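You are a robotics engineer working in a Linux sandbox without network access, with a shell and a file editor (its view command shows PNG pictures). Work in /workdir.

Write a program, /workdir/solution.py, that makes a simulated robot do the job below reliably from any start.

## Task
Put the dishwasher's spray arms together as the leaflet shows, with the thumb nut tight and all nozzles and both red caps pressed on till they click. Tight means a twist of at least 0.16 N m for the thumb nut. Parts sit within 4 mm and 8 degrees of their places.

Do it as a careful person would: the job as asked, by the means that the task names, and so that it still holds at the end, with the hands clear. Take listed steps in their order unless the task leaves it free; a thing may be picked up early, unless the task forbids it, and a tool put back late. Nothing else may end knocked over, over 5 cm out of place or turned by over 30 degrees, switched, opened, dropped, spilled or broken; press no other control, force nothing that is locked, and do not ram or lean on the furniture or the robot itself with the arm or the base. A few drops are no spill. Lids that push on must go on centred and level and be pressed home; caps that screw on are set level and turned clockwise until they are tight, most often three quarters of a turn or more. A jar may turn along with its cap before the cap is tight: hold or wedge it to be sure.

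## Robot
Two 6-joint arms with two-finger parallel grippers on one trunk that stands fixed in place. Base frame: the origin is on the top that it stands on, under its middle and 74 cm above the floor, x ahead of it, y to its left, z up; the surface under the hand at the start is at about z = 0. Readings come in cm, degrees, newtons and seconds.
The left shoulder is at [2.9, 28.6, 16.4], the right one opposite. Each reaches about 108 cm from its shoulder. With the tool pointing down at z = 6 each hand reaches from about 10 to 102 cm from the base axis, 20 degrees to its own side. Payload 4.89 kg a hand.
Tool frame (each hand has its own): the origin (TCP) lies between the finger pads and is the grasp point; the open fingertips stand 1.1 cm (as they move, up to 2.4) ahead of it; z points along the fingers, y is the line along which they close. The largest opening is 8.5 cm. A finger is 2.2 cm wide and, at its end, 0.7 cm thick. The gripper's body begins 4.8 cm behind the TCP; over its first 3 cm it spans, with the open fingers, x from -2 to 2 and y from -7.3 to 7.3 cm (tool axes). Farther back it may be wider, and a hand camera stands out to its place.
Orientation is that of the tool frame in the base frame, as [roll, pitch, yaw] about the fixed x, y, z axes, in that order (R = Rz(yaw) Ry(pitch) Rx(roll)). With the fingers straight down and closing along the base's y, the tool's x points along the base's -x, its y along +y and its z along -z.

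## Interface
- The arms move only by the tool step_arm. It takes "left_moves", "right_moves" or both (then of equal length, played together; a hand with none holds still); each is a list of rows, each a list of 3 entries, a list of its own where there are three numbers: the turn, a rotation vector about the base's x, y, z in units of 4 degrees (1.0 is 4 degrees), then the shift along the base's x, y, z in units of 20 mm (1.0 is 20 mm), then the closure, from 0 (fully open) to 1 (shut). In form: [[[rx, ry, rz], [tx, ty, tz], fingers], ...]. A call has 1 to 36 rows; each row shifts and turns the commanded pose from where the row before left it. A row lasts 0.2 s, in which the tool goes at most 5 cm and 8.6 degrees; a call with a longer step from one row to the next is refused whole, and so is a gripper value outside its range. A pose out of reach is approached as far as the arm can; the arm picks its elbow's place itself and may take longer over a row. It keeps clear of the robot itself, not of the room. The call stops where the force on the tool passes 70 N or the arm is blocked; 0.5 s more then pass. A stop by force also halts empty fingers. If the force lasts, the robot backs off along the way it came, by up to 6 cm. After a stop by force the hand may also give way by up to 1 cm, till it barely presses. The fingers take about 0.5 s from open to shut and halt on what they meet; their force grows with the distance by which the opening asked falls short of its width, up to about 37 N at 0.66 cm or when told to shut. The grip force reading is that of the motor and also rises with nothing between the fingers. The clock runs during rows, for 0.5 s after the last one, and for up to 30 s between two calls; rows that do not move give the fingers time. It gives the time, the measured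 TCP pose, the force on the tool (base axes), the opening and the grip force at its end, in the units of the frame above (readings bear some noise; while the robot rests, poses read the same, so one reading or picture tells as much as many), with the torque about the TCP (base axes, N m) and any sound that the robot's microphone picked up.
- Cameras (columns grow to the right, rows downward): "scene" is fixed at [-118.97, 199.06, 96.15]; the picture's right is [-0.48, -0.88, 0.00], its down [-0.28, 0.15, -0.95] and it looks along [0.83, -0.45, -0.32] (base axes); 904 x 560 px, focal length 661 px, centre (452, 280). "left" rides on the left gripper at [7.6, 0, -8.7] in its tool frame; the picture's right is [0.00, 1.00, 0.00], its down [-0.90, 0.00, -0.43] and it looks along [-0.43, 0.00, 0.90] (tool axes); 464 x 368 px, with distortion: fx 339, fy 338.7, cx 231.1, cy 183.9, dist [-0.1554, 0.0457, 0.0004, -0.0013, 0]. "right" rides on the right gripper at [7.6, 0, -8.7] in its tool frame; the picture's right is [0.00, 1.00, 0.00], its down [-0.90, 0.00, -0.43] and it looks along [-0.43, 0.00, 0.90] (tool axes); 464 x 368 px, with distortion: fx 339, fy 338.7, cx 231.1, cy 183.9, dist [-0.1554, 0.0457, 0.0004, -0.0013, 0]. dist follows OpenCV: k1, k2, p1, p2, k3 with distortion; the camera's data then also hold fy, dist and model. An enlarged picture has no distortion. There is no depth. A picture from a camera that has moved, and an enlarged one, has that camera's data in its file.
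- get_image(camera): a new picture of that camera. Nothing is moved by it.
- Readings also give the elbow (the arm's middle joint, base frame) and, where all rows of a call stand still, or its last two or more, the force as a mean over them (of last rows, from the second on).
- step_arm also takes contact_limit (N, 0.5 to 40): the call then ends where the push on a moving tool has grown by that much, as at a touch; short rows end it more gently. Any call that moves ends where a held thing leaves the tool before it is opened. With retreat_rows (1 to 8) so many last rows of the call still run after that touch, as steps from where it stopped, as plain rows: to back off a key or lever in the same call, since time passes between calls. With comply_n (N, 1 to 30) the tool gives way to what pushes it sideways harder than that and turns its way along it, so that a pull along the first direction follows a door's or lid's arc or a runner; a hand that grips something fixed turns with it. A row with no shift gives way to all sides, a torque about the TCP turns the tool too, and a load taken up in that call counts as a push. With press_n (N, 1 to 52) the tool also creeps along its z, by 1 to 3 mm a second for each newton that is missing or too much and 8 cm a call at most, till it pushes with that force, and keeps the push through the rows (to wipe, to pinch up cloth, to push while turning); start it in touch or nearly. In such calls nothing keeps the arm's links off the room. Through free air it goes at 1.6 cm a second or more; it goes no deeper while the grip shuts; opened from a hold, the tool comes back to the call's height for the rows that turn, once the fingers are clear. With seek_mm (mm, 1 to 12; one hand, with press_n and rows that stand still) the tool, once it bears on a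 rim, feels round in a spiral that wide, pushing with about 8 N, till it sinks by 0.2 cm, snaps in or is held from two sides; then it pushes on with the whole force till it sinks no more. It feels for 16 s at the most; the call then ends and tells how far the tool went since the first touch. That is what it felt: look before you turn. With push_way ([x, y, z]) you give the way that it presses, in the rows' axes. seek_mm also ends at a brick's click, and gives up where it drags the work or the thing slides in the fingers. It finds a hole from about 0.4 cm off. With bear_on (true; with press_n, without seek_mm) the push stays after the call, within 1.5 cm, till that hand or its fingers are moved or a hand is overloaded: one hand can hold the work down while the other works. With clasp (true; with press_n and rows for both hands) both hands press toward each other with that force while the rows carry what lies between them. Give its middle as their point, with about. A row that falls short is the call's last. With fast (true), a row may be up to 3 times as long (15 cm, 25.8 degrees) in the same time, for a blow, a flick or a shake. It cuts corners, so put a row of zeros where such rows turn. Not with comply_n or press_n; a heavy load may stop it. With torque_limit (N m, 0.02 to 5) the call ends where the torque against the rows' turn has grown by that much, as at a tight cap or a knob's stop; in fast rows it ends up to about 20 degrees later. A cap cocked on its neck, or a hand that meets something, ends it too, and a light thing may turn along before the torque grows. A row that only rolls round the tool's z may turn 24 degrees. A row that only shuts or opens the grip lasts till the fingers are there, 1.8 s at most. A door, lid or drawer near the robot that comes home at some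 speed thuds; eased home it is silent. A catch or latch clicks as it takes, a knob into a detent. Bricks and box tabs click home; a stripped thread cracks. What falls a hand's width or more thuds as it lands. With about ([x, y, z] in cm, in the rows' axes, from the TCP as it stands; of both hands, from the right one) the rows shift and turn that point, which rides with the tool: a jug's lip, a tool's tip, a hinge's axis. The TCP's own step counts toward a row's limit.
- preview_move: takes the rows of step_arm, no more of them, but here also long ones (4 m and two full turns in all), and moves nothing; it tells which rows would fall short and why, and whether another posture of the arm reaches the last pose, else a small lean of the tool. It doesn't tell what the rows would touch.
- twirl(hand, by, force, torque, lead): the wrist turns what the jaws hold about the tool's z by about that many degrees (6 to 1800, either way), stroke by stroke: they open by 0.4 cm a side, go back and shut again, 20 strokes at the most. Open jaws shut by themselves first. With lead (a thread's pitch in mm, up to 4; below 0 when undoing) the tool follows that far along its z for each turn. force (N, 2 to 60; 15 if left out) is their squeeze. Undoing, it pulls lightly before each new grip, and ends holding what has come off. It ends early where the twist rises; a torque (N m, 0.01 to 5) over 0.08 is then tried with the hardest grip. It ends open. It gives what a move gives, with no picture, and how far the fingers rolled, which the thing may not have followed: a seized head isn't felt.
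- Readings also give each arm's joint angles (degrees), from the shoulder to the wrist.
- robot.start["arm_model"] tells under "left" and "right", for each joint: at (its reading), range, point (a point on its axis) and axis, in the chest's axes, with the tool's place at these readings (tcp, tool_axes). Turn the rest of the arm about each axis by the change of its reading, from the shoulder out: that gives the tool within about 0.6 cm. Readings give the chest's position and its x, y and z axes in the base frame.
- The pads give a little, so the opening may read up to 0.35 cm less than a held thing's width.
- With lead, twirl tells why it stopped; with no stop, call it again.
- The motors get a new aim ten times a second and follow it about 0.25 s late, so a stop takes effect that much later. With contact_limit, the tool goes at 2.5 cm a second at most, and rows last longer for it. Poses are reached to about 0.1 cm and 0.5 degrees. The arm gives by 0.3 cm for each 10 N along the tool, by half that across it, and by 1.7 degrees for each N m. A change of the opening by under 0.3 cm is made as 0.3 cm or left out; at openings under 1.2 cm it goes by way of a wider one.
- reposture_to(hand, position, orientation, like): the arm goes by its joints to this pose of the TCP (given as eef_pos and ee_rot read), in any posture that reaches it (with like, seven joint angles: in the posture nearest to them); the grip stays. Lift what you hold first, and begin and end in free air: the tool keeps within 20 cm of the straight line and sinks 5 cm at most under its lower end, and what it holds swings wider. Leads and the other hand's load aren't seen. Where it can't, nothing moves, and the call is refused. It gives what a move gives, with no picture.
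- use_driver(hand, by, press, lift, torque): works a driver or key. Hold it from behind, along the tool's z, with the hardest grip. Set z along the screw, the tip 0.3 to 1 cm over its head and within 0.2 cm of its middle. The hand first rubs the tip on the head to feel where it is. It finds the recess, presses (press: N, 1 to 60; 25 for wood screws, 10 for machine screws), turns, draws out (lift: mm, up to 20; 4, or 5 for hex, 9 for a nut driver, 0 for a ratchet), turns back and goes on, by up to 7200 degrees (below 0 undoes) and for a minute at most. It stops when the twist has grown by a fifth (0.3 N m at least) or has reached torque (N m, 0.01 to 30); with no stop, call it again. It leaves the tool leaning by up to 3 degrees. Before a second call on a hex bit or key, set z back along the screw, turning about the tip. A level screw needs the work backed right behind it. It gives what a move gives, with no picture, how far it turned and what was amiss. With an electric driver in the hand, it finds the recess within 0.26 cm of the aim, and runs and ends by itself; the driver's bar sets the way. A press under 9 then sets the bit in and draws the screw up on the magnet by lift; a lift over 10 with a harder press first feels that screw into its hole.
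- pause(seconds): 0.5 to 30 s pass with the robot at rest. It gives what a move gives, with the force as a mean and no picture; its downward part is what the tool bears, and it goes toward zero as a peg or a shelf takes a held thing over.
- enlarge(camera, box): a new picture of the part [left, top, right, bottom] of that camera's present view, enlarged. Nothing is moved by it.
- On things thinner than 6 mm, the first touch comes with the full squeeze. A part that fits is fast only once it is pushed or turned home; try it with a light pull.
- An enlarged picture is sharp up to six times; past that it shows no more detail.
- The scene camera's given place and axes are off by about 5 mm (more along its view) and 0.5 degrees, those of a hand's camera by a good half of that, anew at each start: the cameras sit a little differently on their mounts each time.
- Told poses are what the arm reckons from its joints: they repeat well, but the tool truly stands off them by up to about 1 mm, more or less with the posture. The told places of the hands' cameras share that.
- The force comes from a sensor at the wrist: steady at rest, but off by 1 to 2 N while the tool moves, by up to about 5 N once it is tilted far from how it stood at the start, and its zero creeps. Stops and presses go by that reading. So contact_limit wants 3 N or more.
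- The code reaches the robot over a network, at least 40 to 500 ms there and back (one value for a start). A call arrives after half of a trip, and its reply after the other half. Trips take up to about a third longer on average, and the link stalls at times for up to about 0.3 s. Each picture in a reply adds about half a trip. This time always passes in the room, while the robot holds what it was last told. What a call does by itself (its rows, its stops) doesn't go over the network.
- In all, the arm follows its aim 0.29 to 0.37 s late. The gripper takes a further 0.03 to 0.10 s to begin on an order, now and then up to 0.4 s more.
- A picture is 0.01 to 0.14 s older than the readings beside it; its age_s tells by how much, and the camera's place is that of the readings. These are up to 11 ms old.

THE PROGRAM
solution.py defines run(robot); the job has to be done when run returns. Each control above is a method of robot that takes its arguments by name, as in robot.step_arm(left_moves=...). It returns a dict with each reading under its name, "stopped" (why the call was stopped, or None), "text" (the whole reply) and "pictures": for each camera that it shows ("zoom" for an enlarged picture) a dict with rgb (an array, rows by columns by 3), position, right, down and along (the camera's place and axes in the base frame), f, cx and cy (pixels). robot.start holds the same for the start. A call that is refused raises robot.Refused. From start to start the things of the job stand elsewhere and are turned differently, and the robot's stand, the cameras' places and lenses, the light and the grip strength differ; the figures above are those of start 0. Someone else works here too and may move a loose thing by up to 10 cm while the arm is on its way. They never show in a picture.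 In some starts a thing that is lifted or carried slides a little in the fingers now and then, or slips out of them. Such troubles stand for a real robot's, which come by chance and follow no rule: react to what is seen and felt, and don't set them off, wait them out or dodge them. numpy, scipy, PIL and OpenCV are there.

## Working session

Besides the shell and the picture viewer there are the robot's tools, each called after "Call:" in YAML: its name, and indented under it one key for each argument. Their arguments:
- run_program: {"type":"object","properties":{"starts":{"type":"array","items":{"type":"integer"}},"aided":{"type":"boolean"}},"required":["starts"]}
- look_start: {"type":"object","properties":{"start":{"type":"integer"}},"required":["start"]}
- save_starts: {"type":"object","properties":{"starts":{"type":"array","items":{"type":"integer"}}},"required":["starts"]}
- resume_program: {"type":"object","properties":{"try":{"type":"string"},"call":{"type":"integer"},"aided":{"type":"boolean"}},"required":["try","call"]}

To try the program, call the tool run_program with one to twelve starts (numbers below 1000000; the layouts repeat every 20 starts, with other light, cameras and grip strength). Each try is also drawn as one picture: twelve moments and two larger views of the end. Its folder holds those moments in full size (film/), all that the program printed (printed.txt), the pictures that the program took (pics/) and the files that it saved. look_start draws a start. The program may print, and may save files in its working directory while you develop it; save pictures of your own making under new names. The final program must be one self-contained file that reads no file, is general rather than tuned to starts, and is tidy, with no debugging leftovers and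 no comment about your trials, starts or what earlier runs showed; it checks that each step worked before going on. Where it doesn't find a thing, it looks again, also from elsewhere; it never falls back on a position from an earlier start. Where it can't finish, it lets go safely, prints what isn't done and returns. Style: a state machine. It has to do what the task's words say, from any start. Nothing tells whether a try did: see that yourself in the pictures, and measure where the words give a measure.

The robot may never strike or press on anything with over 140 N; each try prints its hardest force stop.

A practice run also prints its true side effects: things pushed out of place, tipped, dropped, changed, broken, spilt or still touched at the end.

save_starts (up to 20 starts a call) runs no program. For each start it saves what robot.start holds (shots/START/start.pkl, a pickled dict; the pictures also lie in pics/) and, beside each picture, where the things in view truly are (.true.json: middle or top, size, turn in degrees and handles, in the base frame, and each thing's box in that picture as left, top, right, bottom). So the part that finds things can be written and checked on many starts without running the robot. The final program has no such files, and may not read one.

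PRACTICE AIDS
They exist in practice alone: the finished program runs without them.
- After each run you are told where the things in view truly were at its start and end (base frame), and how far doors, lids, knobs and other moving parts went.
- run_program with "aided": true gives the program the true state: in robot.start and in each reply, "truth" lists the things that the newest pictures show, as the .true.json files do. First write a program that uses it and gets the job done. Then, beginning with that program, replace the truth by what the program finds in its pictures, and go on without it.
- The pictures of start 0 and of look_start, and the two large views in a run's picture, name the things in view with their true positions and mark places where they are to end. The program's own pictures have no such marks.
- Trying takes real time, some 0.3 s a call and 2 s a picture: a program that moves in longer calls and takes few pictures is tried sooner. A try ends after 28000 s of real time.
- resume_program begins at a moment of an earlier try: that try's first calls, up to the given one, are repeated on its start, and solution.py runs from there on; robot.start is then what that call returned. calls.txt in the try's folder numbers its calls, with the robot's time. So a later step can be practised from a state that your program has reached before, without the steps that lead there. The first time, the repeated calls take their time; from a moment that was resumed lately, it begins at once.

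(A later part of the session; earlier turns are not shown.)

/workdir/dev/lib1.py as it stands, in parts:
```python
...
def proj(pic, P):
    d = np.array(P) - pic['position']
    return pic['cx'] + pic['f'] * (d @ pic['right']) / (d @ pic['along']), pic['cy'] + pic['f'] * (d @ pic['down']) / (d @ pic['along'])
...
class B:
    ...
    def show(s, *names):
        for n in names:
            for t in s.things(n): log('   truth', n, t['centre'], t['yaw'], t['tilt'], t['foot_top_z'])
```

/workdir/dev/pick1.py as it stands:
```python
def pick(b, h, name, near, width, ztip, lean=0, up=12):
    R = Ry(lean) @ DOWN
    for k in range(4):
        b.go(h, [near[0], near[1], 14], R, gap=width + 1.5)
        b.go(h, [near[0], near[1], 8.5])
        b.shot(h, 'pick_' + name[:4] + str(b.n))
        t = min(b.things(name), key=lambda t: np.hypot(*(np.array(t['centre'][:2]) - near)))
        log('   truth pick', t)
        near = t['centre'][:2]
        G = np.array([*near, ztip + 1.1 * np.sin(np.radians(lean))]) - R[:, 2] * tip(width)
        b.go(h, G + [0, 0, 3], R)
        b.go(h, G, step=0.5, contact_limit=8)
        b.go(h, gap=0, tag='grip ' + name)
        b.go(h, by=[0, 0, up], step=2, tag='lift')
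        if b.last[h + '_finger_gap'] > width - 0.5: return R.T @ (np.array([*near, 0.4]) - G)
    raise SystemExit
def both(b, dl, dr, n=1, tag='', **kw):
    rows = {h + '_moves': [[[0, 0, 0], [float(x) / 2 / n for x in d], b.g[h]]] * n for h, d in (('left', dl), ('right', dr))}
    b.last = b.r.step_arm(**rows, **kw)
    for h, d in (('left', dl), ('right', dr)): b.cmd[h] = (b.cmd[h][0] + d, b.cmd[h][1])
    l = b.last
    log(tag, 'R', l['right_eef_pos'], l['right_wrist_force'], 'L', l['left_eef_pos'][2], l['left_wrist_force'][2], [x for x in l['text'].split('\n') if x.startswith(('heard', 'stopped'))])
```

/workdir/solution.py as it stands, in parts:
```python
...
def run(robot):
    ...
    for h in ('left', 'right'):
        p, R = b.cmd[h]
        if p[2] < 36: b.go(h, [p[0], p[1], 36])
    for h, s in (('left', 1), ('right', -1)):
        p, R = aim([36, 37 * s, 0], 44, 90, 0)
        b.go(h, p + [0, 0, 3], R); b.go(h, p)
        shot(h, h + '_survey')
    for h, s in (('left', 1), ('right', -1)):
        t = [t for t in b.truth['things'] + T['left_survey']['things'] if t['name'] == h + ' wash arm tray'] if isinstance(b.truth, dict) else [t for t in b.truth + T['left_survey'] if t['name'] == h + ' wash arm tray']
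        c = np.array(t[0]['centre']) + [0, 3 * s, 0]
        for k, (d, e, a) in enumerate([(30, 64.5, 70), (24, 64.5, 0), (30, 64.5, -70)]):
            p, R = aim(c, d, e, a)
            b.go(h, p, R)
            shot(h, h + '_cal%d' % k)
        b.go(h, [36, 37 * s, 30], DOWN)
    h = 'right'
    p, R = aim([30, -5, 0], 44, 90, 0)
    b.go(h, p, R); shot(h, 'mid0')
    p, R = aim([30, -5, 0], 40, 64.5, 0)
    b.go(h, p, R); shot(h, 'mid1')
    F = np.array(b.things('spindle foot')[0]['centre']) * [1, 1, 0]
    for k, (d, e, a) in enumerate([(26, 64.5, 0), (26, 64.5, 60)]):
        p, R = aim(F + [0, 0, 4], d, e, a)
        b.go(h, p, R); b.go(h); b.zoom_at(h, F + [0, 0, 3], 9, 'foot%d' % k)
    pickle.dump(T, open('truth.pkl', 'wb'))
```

View /tmp/m.png

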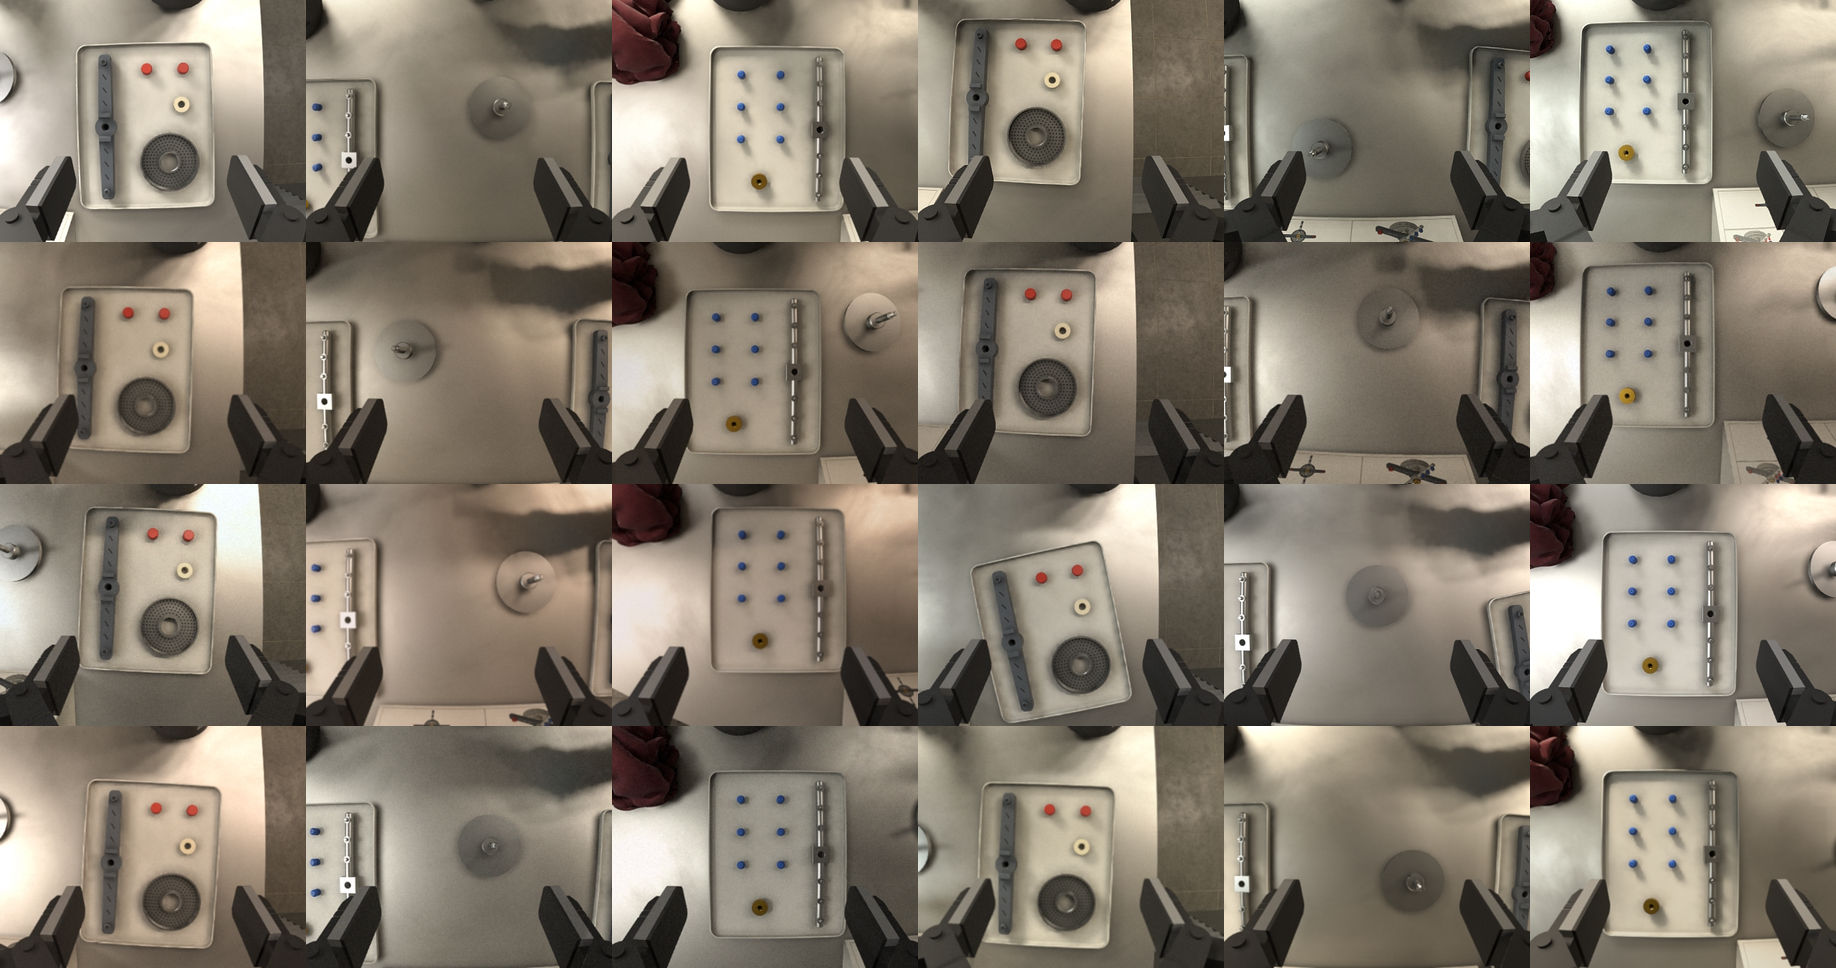

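```bash
mkdir -p /workdir/src; cd /workdir
cat > src/1_shapes.py <<'EOF'
"""Put the dishwasher's spray arms together as the leaflet shows.

The leaflet's order is: filter screen, bearing ring, wash arm and rinse arm onto the spindle,
then the thumb nut, two red caps and six nozzles. Parts are found by fitting their edges in the
hand cameras' pictures. Lengths are in cm, angles in degrees and forces in N, in the base frame.
"""
from dataclasses import dataclass, field

import cv2
import numpy as np
from scipy.optimize import least_squares
from scipy.spatial.transform import Rotation

UP = np.array([0.0, 0.0, 1.0])


# ---------------------------------------------------------------------------------- poses

def turn(axis, degrees):
    return Rotation.from_euler(axis, degrees, degrees=True).as_matrix()


def from_rotvec(degrees):
    return Rotation.from_rotvec(degrees, degrees=True).as_matrix()


def to_rotvec(matrix):
    return Rotation.from_matrix(matrix).as_rotvec(degrees=True)


def heading(degrees):
    return turn("z", degrees)[:, 0]


def bearing(vector):
    return float(np.degrees(np.arctan2(vector[1], vector[0])))


def wrap(degrees, period=360.0):
    return (degrees + period / 2) % period - period / 2


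def unit(vectors):
    return vectors / np.maximum(np.linalg.norm(vectors, axis=-1, keepdims=True), 1e-9)


def span(a, b):
    """Level distance between two points."""
    return float(np.hypot(a[0] - b[0], a[1] - b[1]))


class Pose:
    """A place p and a turn R; poses compose with @."""

    def __init__(self, p=(0, 0, 0), R=None):
        self.p = np.array(p, float)
        self.R = np.eye(3) if R is None else np.array(R, float)

    def __matmul__(self, other):
        return Pose(self.apply(other.p), self.R @ other.R)

    def inverse(self):
        return Pose(-self.R.T @ self.p, self.R.T)

    def apply(self, points):
        return np.asarray(points, float) @ self.R.T + self.p

    def undo(self, points):
        return (np.asarray(points, float) - self.p) @ self.R

    def shifted(self, by):
        return Pose(self.p + by, self.R)

    def at_height(self, z):
        return Pose([self.p[0], self.p[1], z], self.R)

    def turned(self, R, about):
        return Pose(about + R @ (self.p - about), R @ self.R)

    @property
    def yaw(self):
        return bearing(self.R[:, 0])

    @property
    def tilt(self):
        return float(np.degrees(np.arccos(np.clip(self.R[2, 2], -1, 1))))


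# --------------------------------------------------------------------------------- solids

def line_edge(a, b, spacing):
    count = max(1, int(round(np.linalg.norm(b - a) / spacing)))
    points = a + np.outer((np.arange(count) + 0.5) / count, b - a)
    return points, np.tile(unit(b - a), (count, 1))


def circle_edge(r, z, spacing):
    count = max(10, int(2 * np.pi * r / spacing))
    angle = np.arange(count) * 2 * np.pi / count
    cos, sin = np.cos(angle), np.sin(angle)
    return np.c_[r * cos, r * sin, np.full(count, z)], np.c_[-sin, cos, np.zeros(count)]


class Turned:
    """A solid of revolution about its z: its outline and its bore as (r, z), bottom to top."""

    def __init__(self, outline, bore=(), pose=None):
        self.outline = np.array(outline, float)
        self.bore = np.array(bore, float).reshape(-1, 2)
        self.pose = pose or Pose()

    def holds(self, points, margin):
        r, z = np.hypot(points[..., 0], points[..., 1]), points[..., 2]
        radii, heights = self.outline.T
        inside = (z > heights[0] + margin) & (z < heights[-1] - margin)
        inside &= r < np.minimum(np.interp(z + margin, heights, radii),
                                 np.interp(z - margin, heights, radii)) - margin
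        if len(self.bore):
            inside &= r > np.interp(z, self.bore[:, 1], self.bore[:, 0]) + margin
        return inside

    def edges(self, eye, spacing):
        found = [circle_edge(r, z, spacing) for r, z in np.vstack([self.outline, self.bore])]
        reach, toward = max(np.hypot(eye[0], eye[1]), 1e-6), np.arctan2(eye[1], eye[0])
        for (r0, z0), (r1, z1) in zip(self.outline, self.outline[1:]):
            if z1 - z0 < 0.3:
                continue
            cos = (r0 + (eye[2] - z0) * (r1 - r0) / (z1 - z0)) / reach
            if abs(cos) < 1:
                for angle in (toward - np.arccos(cos), toward + np.arccos(cos)):
                    out = np.array([np.cos(angle), np.sin(angle), 0])
                    found.append(line_edge(r0 * out + z0 * UP, r1 * out + z1 * UP, spacing))
        return found


class Prism:
    """A convex outline, counter-clockwise in its xy, drawn out from z0 to z1."""

    def __init__(self, outline, z0, z1, pose=None, sharp=True):
        self.outline = np.array(outline, float)
        self.z0, self.z1, self.sharp = z0, z1, sharp
        self.pose = pose or Pose()
        sides = np.roll(self.outline, -1, axis=0) - self.outline
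        self.normals = unit(np.c_[sides[:, 1], -sides[:, 0]])
        self.limits = np.sum(self.normals * self.outline, axis=1)

    def holds(self, points, margin):
        inside = (points[..., 2] > self.z0 + margin) & (points[..., 2] < self.z1 - margin)
        inside[inside] = np.all(points[inside][:, :2] @ self.normals.T < self.limits - margin, axis=1)
        return inside

    def edges(self, eye, spacing):
        found = []
        for a, b in zip(self.outline, np.roll(self.outline, -1, axis=0)):
            found += [line_edge(np.r_[a, z], np.r_[b, z], spacing) for z in (self.z0, self.z1)]
            if self.sharp:
                found.append(line_edge(np.r_[a, self.z0], np.r_[a, self.z1], spacing))
        return found


class Mark:
    """A circle that shows on a part but hides nothing."""

    def __init__(self, r, at):
        self.r, self.pose = r, Pose(at)

    def holds(self, points, margin):
        return np.zeros(points.shape[:-1], bool)

    def edges(self, eye, spacing):
        return [circle_edge(self.r, 0, spacing)]


def box(x0, x1, y0, y1, z0, z1):
    return Prism([(x0, y0), (x1, y0), (x1, y1), (x0, y1)], z0, z1)


# ---------------------------------------------------------------------------------- parts

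@dataclass(eq=False)
class Kind:
    """A kind of part. Its frame lies in the middle of its underside, x along an arm."""
    name: str
    solids: list
    radius: float
    height: float
    circles: tuple = ()       # (r, z) of the circles by which it is spotted from above
    hue: tuple = None         # or the colour by which it is spotted: middle and half width
    long: bool = False
    width: float = 0.0        # between the fingers
    grip_z: float = 0.0       # the fingertips' height over its underside
    seat_z: float = 0.0       # its underside's height on the spindle
    stubs: tuple = ()         # distances of an arm's stubs from its middle
    stub_top: float = 0.0
    stub_foot: float = 0.0
    hold_at: float = 0.0      # where an arm is held while its other half is pressed
    hold_z: float = 0.0
    hold_width: float = 0.0


HALVES = (Pose(), Pose(R=turn("z", 180)))


def wash_arm_solids():
    solids = [Turned([(1.95, 0), (1.95, 1.8)], [(0.62, 0), (0.62, 1.68), (0.73, 1.8)])]
    blade = [(1.35, -1.38), (13.5, -1.18), (13.98, -0.7), (13.98, 0.7), (13.5, 1.18), (1.35, 1.38)]
    lug = [(1.65, 1.8), (2.55, 1.8), (2.55, 2.65), (1.9, 2.65), (1.65, 2.4)]
    for half in HALVES:
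        solids += [Prism(blade, 0.08, 1.72, half, sharp=False),
                   Prism(lug, -1.08, 1.08, half @ Pose(R=turn("x", 90))),
                   Turned([(0.6, 1.8), (0.6, 2.55), (0.48, 2.65)], pose=half @ Pose([12.2, 0, 0])),
                   Mark(0.38, half.apply([12.2, 0, 2.65]))]
    return solids


def rinse_arm_solids():
    solids = [box(-1.6, 1.6, -1.6, 1.6, 0, 1.6), Mark(0.7, [0, 0, 1.6])]
    for half in HALVES:
        solids.append(Turned([(0.77, 1.6), (0.77, 13.98), (0.64, 14.1)],
                             pose=half @ Pose([0, 0, 0.8], turn("y", 90))))
        for r in (5.1, 8.8, 12.5):
            solids.append(Turned([(0.65, 1.3), (0.65, 1.65), (0.375, 1.651), (0.375, 2.38), (0.26, 2.5)],
                                 pose=half @ Pose([r, 0, 0])))
    return solids


FOOT = Kind(
    "spindle foot",
    [Turned([(6, 0), (6, 1.2)]), Turned([(1.6, 1.2), (1.6, 2.85), (1.45, 3.0)]),
     Turned([(0.6, 3.0), (0.6, 7.42), (0.44, 7.58)]), Turned([(0.39, 7.58), (0.39, 8.92), (0.27, 9.1)])],
    6.0, 9.1, circles=((6, 1.2), (1.55, 2.9)))
SCREEN = Kind(
    "filter screen",
    [Turned([(5.7, 0), (5.7, 1.4)], [(5.4, 0.2), (5.4, 1.4)]),
     Turned([(2.08, 0.2), (2.08, 1.2)], [(1.6, 0.2), (1.6, 1.08), (1.72, 1.2)])],
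    5.7, 1.4, circles=((5.55, 1.4), (2.05, 1.2), (1.65, 1.2)), width=4.1, grip_z=0.42, seat_z=1.2)
RING = Kind(
    "bearing ring", [Turned([(1.5, 0), (1.5, 1.0)], [(0.64, 0), (0.64, 0.88), (0.76, 1.0)])],
    1.5, 1.0, circles=((1.5, 1.0), (0.7, 1.0)), width=2.93, grip_z=0.18, seat_z=3.0)
WASH = Kind(
    "wash arm", wash_arm_solids(), 14.0, 2.65, circles=((0.65, 1.8), (1.95, 1.8)), long=True,
    width=3.9, grip_z=0.3, seat_z=4.0, stubs=(12.2,), stub_top=2.65, stub_foot=1.8,
    hold_at=9.3, hold_z=0.3, hold_width=2.5)
RINSE = Kind(
    "rinse arm", rinse_arm_solids(), 14.1, 2.5, circles=((0.68, 1.6),), long=True,
    width=3.2, grip_z=0.6, seat_z=5.8, stubs=(5.1, 8.8, 12.5), stub_top=2.5, stub_foot=1.65,
    hold_at=10.65, hold_z=-0.1, hold_width=1.54)
NUT = Kind(
    "thumb nut",
    [Turned([(1.5, 0.4), (1.5, 1.5)], [(0.4, 0.4), (0.4, 1.38), (0.51, 1.5)]), Turned([(0.85, 0), (0.85, 0.4)])],
    1.5, 1.5, hue=(42, 14), width=2.9, grip_z=0.45, seat_z=7.5)
CAP = Kind(
    "red cap", [Turned([(1.05, 0), (1.05, 1.3), (0.9, 1.45)]), Mark(0.66, [0, 0, 0])],
    1.05, 1.45, hue=(3, 14), width=2.1, grip_z=0.2)
NOZZLE = Kind(
    "nozzle",
    [Turned([(0.75, 0), (0.75, 1.3), (0.375, 1.7)]), Mark(0.12, [0, 0, 1.7]), Mark(0.44, [0, 0, 0])],
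    0.75, 1.7, hue=(218, 25), width=1.5, grip_z=0.2)


@dataclass(eq=False)
class Body:
    """A part at a pose, with the share of its edges that its last fit found."""
    kind: Kind
    pose: Pose
    match: float = 0.0

    @property
    def middle(self):
        return self.pose.apply(UP * self.kind.height / 2)


def fingertip(gap):
    """How far the fingertips stand ahead of the TCP at an opening."""
    return 1.1 + np.sqrt(5.715 ** 2 - (gap / 2 - 0.55) ** 2) - np.sqrt(5.715 ** 2 - 3.7 ** 2)


def fingers(tool, gap):
    """The gripper, as a thing that hides others."""
    tip, y = fingertip(gap), gap / 2
    solids = []
    for half in HALVES:
        for block in (box(-1.2, 1.2, y - 0.1, y + 0.85, tip - 4, tip + 0.1),
                      box(-1.1, 1.1, y, y + 2.0, tip - 4, tip - 0.7),
                      box(-2.1, 2.1, y - 0.2, y + 6, tip - 9, tip - 3.2)):
            block.pose = half
            solids.append(block)
    return Body(Kind("fingers", solids, 0, 0), tool)
EOF
cat > src/2_vision.py <<'EOF'


# --------------------------------------------------------------------------------- vision

SIGHT_STEPS = np.r_[np.arange(0.07, 1.2, 0.09), 1.25 * 1.13 ** np.arange(22)]


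def grain_field(image, sigma):
    """Gradients, their noise level, and each pixel's edge direction as (cos 2a, sin 2a)."""
    smooth = cv2.GaussianBlur(image, (0, 0), sigma)
    gx = cv2.Sobel(smooth, cv2.CV_32F, 1, 0, scale=1 / 8)
    gy = cv2.Sobel(smooth, cv2.CV_32F, 0, 1, scale=1 / 8)
    xx, yy, xy = (gx * gx).sum(2), (gy * gy).sum(2), (gx * gy).sum(2)
    noise = float(np.clip(2.2 * np.sqrt(np.percentile(xx + yy, 35)), 0.9, 4.0))
    total = xx + yy + noise ** 2
    return gx, gy, noise, np.dstack([(xx - yy) / total, 2 * xy / total])


def lookup(image, pixels):
    """The image's values at pixels given as an array of rows by columns by 2."""
    pixels = np.ascontiguousarray(pixels, np.float32)
    return cv2.remap(image, pixels, None, cv2.INTER_LINEAR, borderMode=cv2.BORDER_REPLICATE)


class Camera:
    """A picture's camera: as told, and moved on its mount by a shift and a turn."""

    def __init__(self, data, mount=np.zeros(6)):
        self.data = data
        axes = np.column_stack([data["right"], data["down"], data["along"]])
        told = Pose(data["position"], Rotation.from_matrix(axes).as_matrix())
        self.pose = told @ Pose(mount[:3], from_rotvec(mount[3:]))
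        self.focal = np.array([data["f"], data.get("fy", data["f"])], float)
        self.centre = np.array([data["cx"], data["cy"]], float)
        self.dist = np.array(data.get("dist", np.zeros(5)), float)

    def project(self, points):
        local = self.pose.undo(points)
        depth = np.maximum(local[..., 2], 0.5)
        x, y = np.clip(local[..., 0] / depth, -1.2, 1.2), np.clip(local[..., 1] / depth, -1.2, 1.2)
        k1, k2, p1, p2, k3 = self.dist
        r2 = x * x + y * y
        scale = 1 + r2 * (k1 + r2 * (k2 + r2 * k3))
        bent = np.stack([x * scale + 2 * p1 * x * y + p2 * (r2 + 2 * x * x),
                         y * scale + 2 * p2 * x * y + p1 * (r2 + 2 * y * y)], axis=-1)
        return bent * self.focal + self.centre

    def on_plane(self, pixel, z):
        """The point at height z that a pixel shows."""
        flat = ((np.asarray(pixel, float) - self.centre) / self.focal).reshape(1, 1, 2)
        ray = self.pose.R @ np.r_[cv2.undistortPoints(flat, np.eye(3), self.dist).ravel(), 1]
        return self.pose.p + ray * (z - self.pose.p[2]) / min(ray[2], -1e-3)

    def scale(self, point):
        """Pixels to the cm at a point."""
        return self.focal[0] / max(self.pose.undo(point)[2], 1.0)


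class View(Camera):
    """A picture made ready for fitting, with the things that hide parts of it."""

    def __init__(self, data, mount=np.zeros(6), hiding=()):
        super().__init__(data, mount)
        self.rgb = np.asarray(data["rgb"], np.float32)
        self.size = np.array(self.rgb.shape[1::-1])
        self.hiding = list(hiding)
        self.gx, self.gy, self.noise, self.grain = grain_field(self.rgb, 1.0)

    def within(self, pixels, border=3):
        return np.all((pixels > border) & (pixels < self.size - 1 - border), axis=-1)

    def sees(self, points, bodies):
        """Which points are in the picture and hidden by none of the bodies."""
        seen = self.within(self.project(points))
        for body in list(bodies) + self.hiding:
            for solid in body.kind.solids:
                frame = body.pose @ solid.pose
                start = frame.undo(points[seen])
                toward = unit(frame.undo(self.pose.p) - start)
                path = start[:, None] + toward[:, None] * SIGHT_STEPS[:, None]
                seen[seen] = ~solid.holds(path, 0.012).any(axis=1)
        return seen

    def edges(self, body, others=(), spacing_px=3.5):
        """Points on the body's visible edges and the edges' directions, in its own frame."""
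        spacing = max(spacing_px / self.scale(body.middle), 0.05)
        points, tangents = [], []
        for solid in body.kind.solids:
            for at, along in solid.edges((body.pose @ solid.pose).undo(self.pose.p), spacing):
                points.append(solid.pose.apply(at))
                tangents.append(along @ solid.pose.R.T)
        points, tangents = np.vstack(points), np.vstack(tangents)
        placed = body.pose.apply(points)
        seen = self.sees(placed, [body, *others])
        seen &= np.abs(np.sum(unit(placed - self.pose.p) * (tangents @ body.pose.R.T), axis=1)) < 0.97
        return points[seen], tangents[seen]

    def drawn(self, pose, points, tangents):
        """Pixels and edge normals of a body's edge points."""
        pixels = self.project(pose.apply(points))
        along = unit(self.project(pose.apply(points + 0.01 * tangents)) - pixels)
        return pixels, np.stack([-along[..., 1], along[..., 0]], axis=-1)

    def agreement(self, pixels, normals):
        """How well the picture's edges run as the normals say; pixels is tries by points by 2."""
        grain = lookup(self.grain, pixels)
        nx, ny = normals[..., 0], normals[..., 1]
        return (grain[..., 0] * (nx * nx - ny * ny) + grain[..., 1] * 2 * nx * ny) * self.within(pixels)

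    def nearest_edges(self, pixels, normals, reach):
        """For each pixel, the offset along its normal to the likeliest edge, and its strength."""
        offsets = np.arange(-reach - 1, reach + 2.0)
        at = pixels[:, None] + normals[:, None] * offsets[:, None]
        gx, gy = lookup(self.gx, at), lookup(self.gy, at)
        nx, ny = normals[:, 0, None, None], normals[:, 1, None, None]
        across = np.linalg.norm(gx * nx + gy * ny, axis=2)
        along = np.linalg.norm(gy * nx - gx * ny, axis=2)
        before, middle, after = across[:, :-2], across[:, 1:-1], across[:, 2:]
        strength = middle ** 2 / (middle ** 2 + 4 * along[:, 1:-1] ** 2 + self.noise ** 2)
        strength *= (middle >= before) & (middle > after)
        exact = offsets[1:-1] + (after - before) / (2 * np.maximum(2 * middle - before - after, 1e-6))
        nearness = np.exp(-(offsets[1:-1] / (0.9 * reach)) ** 2)
        rows, best = np.arange(len(pixels)), np.argmax(strength * middle ** 0.3 * nearness, axis=1)
        return np.clip(exact[rows, best], -reach, reach), strength[rows, best]


def slide(body, views, reach, others=(), axes=np.eye(3)[:2]):
    """Shift the body along two axes, by up to reach, to where its edges agree best."""
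    step = max(1.2 / max(view.scale(body.middle) for view in views), reach / 28)
    ticks = np.arange(-np.ceil(reach / step), np.ceil(reach / step) + 1) * step
    shifts = np.stack(np.meshgrid(ticks, ticks), axis=-1).reshape(-1, 2) @ axes
    score = -1e-3 * np.linalg.norm(shifts, axis=1)
    for view in views:
        points, tangents = view.edges(body, others)
        if len(points) < 8:
            continue
        every = max(1, len(points) // 300)
        points, tangents = points[::every], tangents[::every]
        normals = view.drawn(body.pose, points, tangents)[1]
        score += view.agreement(view.project(body.pose.apply(points) + shifts[:, None]), normals).sum(axis=1)
    return Body(body.kind, body.pose.shifted(shifts[np.argmax(score)]))


def swivel(body, views, yaws, others=()):
    """Turn the body about the upright through its middle to where its edges agree best."""
    def agreement(pose):
        total = 0.0
        for view in views:
            points, tangents = view.edges(Body(body.kind, pose), others, spacing_px=7)
            if len(points):
                pixels, normals = view.drawn(pose, points, tangents)
                total += view.agreement(pixels[None], normals).sum() / np.sqrt(len(points))
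        return total
    return Body(body.kind, max((body.pose.turned(turn("z", yaw), body.middle) for yaw in yaws), key=agreement))


def refine(body, views, doubt, others=(), axes=np.eye(3), reaches=(5, 4, 3, 2, 2), pivot=None):
    """Fit the body's pose to the pictures' edges.

    doubt gives how far it may be off: three shifts along the axes and three turns about them
    (through the pivot, its middle if none is given); zero keeps that freedom fixed.
    """
    doubt = np.array(doubt, float)
    free = np.flatnonzero(doubt)
    pivot = body.middle if pivot is None else pivot

    def posed(change):
        return body.pose.turned(from_rotvec(axes @ change[3:]), pivot).shifted(axes @ change[:3])

    change, match = np.zeros(6), 0.0
    for count, reach in enumerate(reaches):
        pose = posed(change)
        if count % 2 == 0:
            edges = [view.edges(Body(body.kind, pose), others) for view in views]
        slopes, misses, strengths = [], [], []
        for view, (points, tangents) in zip(views, edges):
            if len(points) == 0:
                continue
            pixels, normals = view.drawn(pose, points, tangents)
            miss, strength = view.nearest_edges(pixels, normals, reach)
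            moved = [view.project(posed(change + 0.01 * np.eye(6)[k]).apply(points)) for k in free]
            slopes.append(np.stack([np.sum((m - pixels) * normals, axis=1) / 0.01 for m in moved], axis=1))
            misses.append(miss)
            strengths.append(strength)
        if sum(map(len, misses)) < 12:
            return Body(body.kind, body.pose, 0.0)
        slope, miss, strength = np.vstack(slopes), np.concatenate(misses), np.concatenate(strengths)
        step = np.zeros(len(free))
        for _ in range(4):
            weight = 0.25 * strength ** 2 / (1 + ((miss - slope @ step) / (0.4 * reach)) ** 2)
            step = np.linalg.solve(slope.T @ (slope * weight[:, None]) + np.diag(doubt[free] ** -2),
                                   slope.T @ (weight * miss) - change[free] / doubt[free] ** 2)
        change[free] += step
        match = float(np.mean((np.abs(miss - slope @ step) < 1.3) & (strength > 0.45)))
    return Body(body.kind, posed(change), match)


def level_doubt(kind, z=0.0, tilt=0.0):
    return (1, 1, z, tilt, tilt, 10 if kind.long else 0)


def locate(body, views, reach, others=(), z=0.0, tilt=0.0):
    """Find a body that lies within reach of where it is thought to be."""
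    return refine(slide(body, views, reach, others), views, level_doubt(body.kind, z, tilt), others)


def circle_spots(view, circles, floor, count):
    """The likeliest middles of level circles (r, z) that stand on the floor."""
    cell = max(1.1 / view.scale(view.on_plane(view.size / 2, floor)), 0.06)
    middle = view.on_plane(view.size / 2, floor)
    ticks = np.arange(-230, 231) * cell
    grid = np.stack(np.meshgrid(middle[0] + ticks, middle[1] + ticks), axis=-1)
    score = np.zeros(grid.shape[:2], np.float32)
    for r, z in circles:
        pixels = view.project(np.dstack([grid, np.full(score.shape, floor + z)]))
        seen = view.within(pixels)
        grain = grain_field(lookup(view.rgb, pixels), 1.0)[3] * seen[..., None]
        half = int(r / cell) + 2
        x, y = np.meshgrid(*[np.arange(-half, half + 1.0)] * 2)
        radius = np.maximum(np.hypot(x, y), 1e-6)
        band = np.maximum(1 - np.abs(radius - r / cell) / 1.2, 0)
        for layer, way in enumerate((x * x - y * y, 2 * x * y)):
            score += cv2.filter2D(grain[..., layer].astype(np.float32), -1, band * way / radius ** 2 / band.sum(),
                                  borderType=cv2.BORDER_CONSTANT)
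    peaks = np.argwhere((score == cv2.dilate(score, np.ones((13, 13)))) & (score > 0.12 * len(circles)))
    peaks = sorted(peaks, key=lambda at: -score[tuple(at)])[:count]
    return [np.r_[grid[tuple(at)], floor] for at in peaks]


def colour_mask(view, kind):
    """Where the picture has the part's colour, once its cast is taken out."""
    rgb = cv2.GaussianBlur(view.rgb, (0, 0), 0.8)
    flat = rgb[::4, ::4].reshape(-1, 3)
    pale = flat[(np.ptp(flat, axis=1) < 0.42 * flat.max(axis=1)) & (flat.max(axis=1) > 70) & (flat.max(axis=1) < 245)]
    cast = np.median(pale / pale.mean(axis=1, keepdims=True), axis=0) if len(pale) > 50 else np.ones(3)
    hue, purity, value = cv2.split(cv2.cvtColor((rgb / cast / 255).astype(np.float32), cv2.COLOR_RGB2HSV))
    return (np.abs(wrap(hue - kind.hue[0])) < kind.hue[1]) & (purity > 0.45) & (value > 0.13)


def colour_spots(view, kind, floor):
    """The middles of patches that have the part's colour and about its size."""
    mask = cv2.morphologyEx(colour_mask(view, kind).astype(np.uint8), cv2.MORPH_CLOSE, np.ones((3, 3)))
    _, _, stats, middles = cv2.connectedComponentsWithStats(mask)
    spots = []
    for (_, _, wide, high, area), pixel in zip(stats[1:], middles[1:]):
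        spot = view.on_plane(pixel, floor + kind.height / 2)
        size = kind.radius * view.scale(spot)
        if 0.3 < area / (np.pi * size ** 2) < 3.6 and max(wide, high) < 6 * size:
            spots.append(spot)
    return spots
EOF
cat > dev/vt.py <<'EOF'
import pickle, glob, sys, time, numpy as np, cv2
exec(open('/workdir/src/1_shapes.py').read()); exec(open('/workdir/src/2_vision.py').read())
NAMES={'spindle foot':FOOT,'filter screen':SCREEN,'bearing ring':RING,'wash arm':WASH,'rinse arm':RINSE,'thumb nut':NUT,'flushing cap':CAP,'rinse nozzle':NOZZLE}
def toolpose(r,h): return Pose(r[h+'_eef_pos'],Rotation.from_euler('xyz',r[h+'_ee_rot'],degrees=True).as_matrix())
def load(f,mount=np.zeros(6),h=None):
    d=pickle.load(open(f,'rb')); hid=[]
    if 'reading' in d:
        r=d['reading']
        h=min(('left','right'),key=lambda h:np.linalg.norm(np.array(r[h+'_eef_pos'])-d['position']))
        hid=[fingers(toolpose(r,h),r[h+'_finger_gap'])]
    v=View(d,mount,hid); v.hand=h
    return v
def truth_bodies(T):
    out={}
    for L in (T.values() if isinstance(T,dict) else [T]):
        for t in (L['things'] if isinstance(L,dict) else L):
            if t['name'] in NAMES:
                k=NAMES[t['name']]
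                out[(t['name'],*t['centre'][:2])]=Body(k,Pose([*t['centre'][:2],t['foot_top_z'][0]],turn('z',t['yaw']+(90 if k is RINSE else 0))))
    return list(out.values())
def overlay(v,bodies,sc=2,others=()):
    im=cv2.resize(v.rgb.astype(np.uint8),None,fx=sc,fy=sc,interpolation=cv2.INTER_CUBIC)
    for b in bodies:
        p,t=v.edges(b,[o for o in list(bodies)+list(others) if o is not b])
        if not len(p): continue
        px,n=v.drawn(b.pose,p,t); m,s=v.nearest_edges(px,n,2)
        for q,mm,ss in zip(px,m,s):
            cv2.circle(im,(int((q[0]+.5)*sc),int((q[1]+.5)*sc)),1,(0,255,0) if abs(mm)<1.3 and ss>.45 else (255,0,0),-1)
    return im
def sheet(ims,cols,f='/tmp/m.png'):
    h=max(i.shape[0] for i in ims); w=max(i.shape[1] for i in ims); rows=(len(ims)+cols-1)//cols
    M=np.zeros((h*rows,w*cols,3),np.uint8)
    for k,i in enumerate(ims): M[(k//cols)*h:(k//cols)*h+i.shape[0],(k%cols)*w:(k%cols)*w+i.shape[1]]=i
    cv2.imwrite(f,M[...,::-1])
EOF
cat > dev/t1.py <<'EOF'
exec(open('/workdir/dev/vt.py').read())
for d in sorted(glob.glob('runs/014_*')):
    T=truth_bodies(pickle.load(open(d+'/truth.pkl','rb')))
    print(d)
    for pic,kinds in (('left_survey',(SCREEN,RING,WASH,CAP,NUT,NOZZLE)),('right_survey',(RINSE,NUT,NOZZLE,CAP)),('mid0',(FOOT,))):
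        v=load(d+'/'+pic+'.pkl'); s=''
        for k in kinds:
            t0=time.time()
            sp=colour_spots(v,k,.4) if k.hue else circle_spots(v,k.circles,0 if k is FOOT else .4,5)
            r=[]
            for p in sp:
                b=Body(k,Pose([p[0],p[1],0 if k is FOOT else .4]))
                if k.long: b=swivel(b,[v],np.arange(0,180,3))
                b=locate(b,[v],.5)
                e=min(span(b.pose.p,t.pose.p) for t in T if t.kind is k)
                r.append('%s%.2f'%('*' if e<1 else '',b.match))
            s+=' | %s %s'%(k.name[:6],' '.join(r))+(' %.1fs'%(time.time()-t0) if time.time()-t0>2 else '')
        print('  ',s)
EOF
python3 dev/t1.py
```

```text
runs/014_start20
    | filter *0.57 0.24 0.20 0.29 0.18 | bearin *0.96 0.43 0.46 0.39 0.52 | wash a *0.73 0.20 0.19 0.16 0.11 2.1s | red ca *0.88 *0.82 | thumb   | nozzle 
    | rinse  0.13 0.15 0.13 0.10 *0.34 2.9s | thumb  *0.88 | nozzle *0.49 *0.42 *0.51 *0.43 *0.50 *0.46 | red ca 0.33
    | spindl *0.45 0.28 0.21 0.16 0.17
runs/014_start21
    | filter *0.54 0.19 0.29 0.27 0.30 | bearin *0.98 0.43 0.55 0.45 0.38 | wash a 0.20 *0.69 0.20 0.11 0.13 2.1s | red ca *0.92 *0.93 | thumb   | nozzle 
    | rinse  *0.55 0.10 0.10 0.10 0.10 2.8s | thumb  *0.88 | nozzle *0.56 *0.54 *0.49 *0.55 *0.49 *0.51 | red ca 0.26 0.14
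    | spindl 0.48 0.23 0.19 0.28 0.19
runs/014_start22
    | filter *0.48 0.20 0.29 0.19 0.17 | bearin *1.00 0.47 0.48 0.40 0.47 | wash a 0.20 0.12 *0.60 0.12 0.14 2.2s | red ca *0.85 *0.82 | thumb   | nozzle 
    | rinse  0.13 *0.36 0.12 0.09 0.10 2.9s | thumb  *0.83 | nozzle *0.54 *0.43 *0.46 *0.49 *0.49 *0.51 | red ca 0.25 0.32 0.21 0.00 0.18
    | spindl *0.67 0.15 0.46 0.27 0.16
runs/014_start23
    | filter *0.51 0.29 0.26 0.21 0.19 | bearin *1.00 0.52 0.48 0.43 0.43 | wash a 0.26 0.21 *0.66 0.12 0.10 2.1s | red ca *0.90 *0.90 | thumb   | nozzle 
    | rinse  *0.45 0.10 0.13 0.11 0.11 3.0s | thumb  *0.83 | nozzle *0.45 *0.56 *0.55 *0.49 *0.55 *0.60 | red ca 0.29
    | spindl *0.61 0.24 0.23 0.11 0.18
runs/014_start24
    | filter *0.54 0.18 0.26 0.21 0.35 | bearin *0.96 0.44 0.47 0.46 0.46 | wash a 0.23 *0.61 0.19 0.14 0.11 2.1s | red ca *0.90 *0.92 | thumb   | nozzle 
    | rinse  *0.38 0.12 0.13 0.10 0.13 2.9s | thumb  *0.93 | nozzle *0.50 *0.48 *0.51 *0.44 *0.46 *0.43 | red ca 0.36
    | spindl *0.68 0.23 0.19 0.13 0.30
runs/014_start25
    | filter *0.53 0.28 0.22 0.20 0.19 | bearin *1.00 0.48 0.46 0.48 0.41 | wash a 0.23 0.26 *0.70 0.14 0.09 2.1s | red ca *0.82 *0.85 | thumb   | nozzle 
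    | rinse  *0.46 0.12 0.12 0.11 0.10 2.9s | thumb  *0.80 | nozzle *0.53 *0.55 *0.54 *0.54 *0.57 *0.51 | red ca 0.17 0.31 0.31
    | spindl *0.74 0.22 0.24 0.30 0.26
runs/014_start26
    | filter *0.54 0.18 0.19 0.30 0.19 | bearin *0.91 0.38 0.27 0.49 0.38 | wash a 0.21 *0.66 0.10 0.14 0.15 2.1s | red ca *0.85 *0.79 | thumb   | nozzle 
    | rinse  0.08 0.10 0.14 0.07 0.12 2.9s | thumb  *0.83 | nozzle *0.43 *0.47 *0.54 *0.49 *0.56 *0.49 | red ca 0.00 0.17 0.53
    | spindl *0.58 0.30 0.20 0.24 0.14
runs/014_start27
    | filter *0.47 0.22 0.30 0.17 0.17 | bearin *0.91 0.43 0.39 0.39 0.48 | wash a 0.26 *0.59 0.15 0.12 0.07 2.1s | red ca *0.88 *0.88 | thumb   | nozzle 
    | rinse  *0.48 0.10 0.13 0.10 0.10 3.0s | thumb  *0.85 | nozzle *0.54 *0.51 *0.46 *0.51 *0.43 *0.46 | red ca 0.22 0.28 0.41 0.15
    | spindl *0.41 0.24 0.16 0.10 0.24
```

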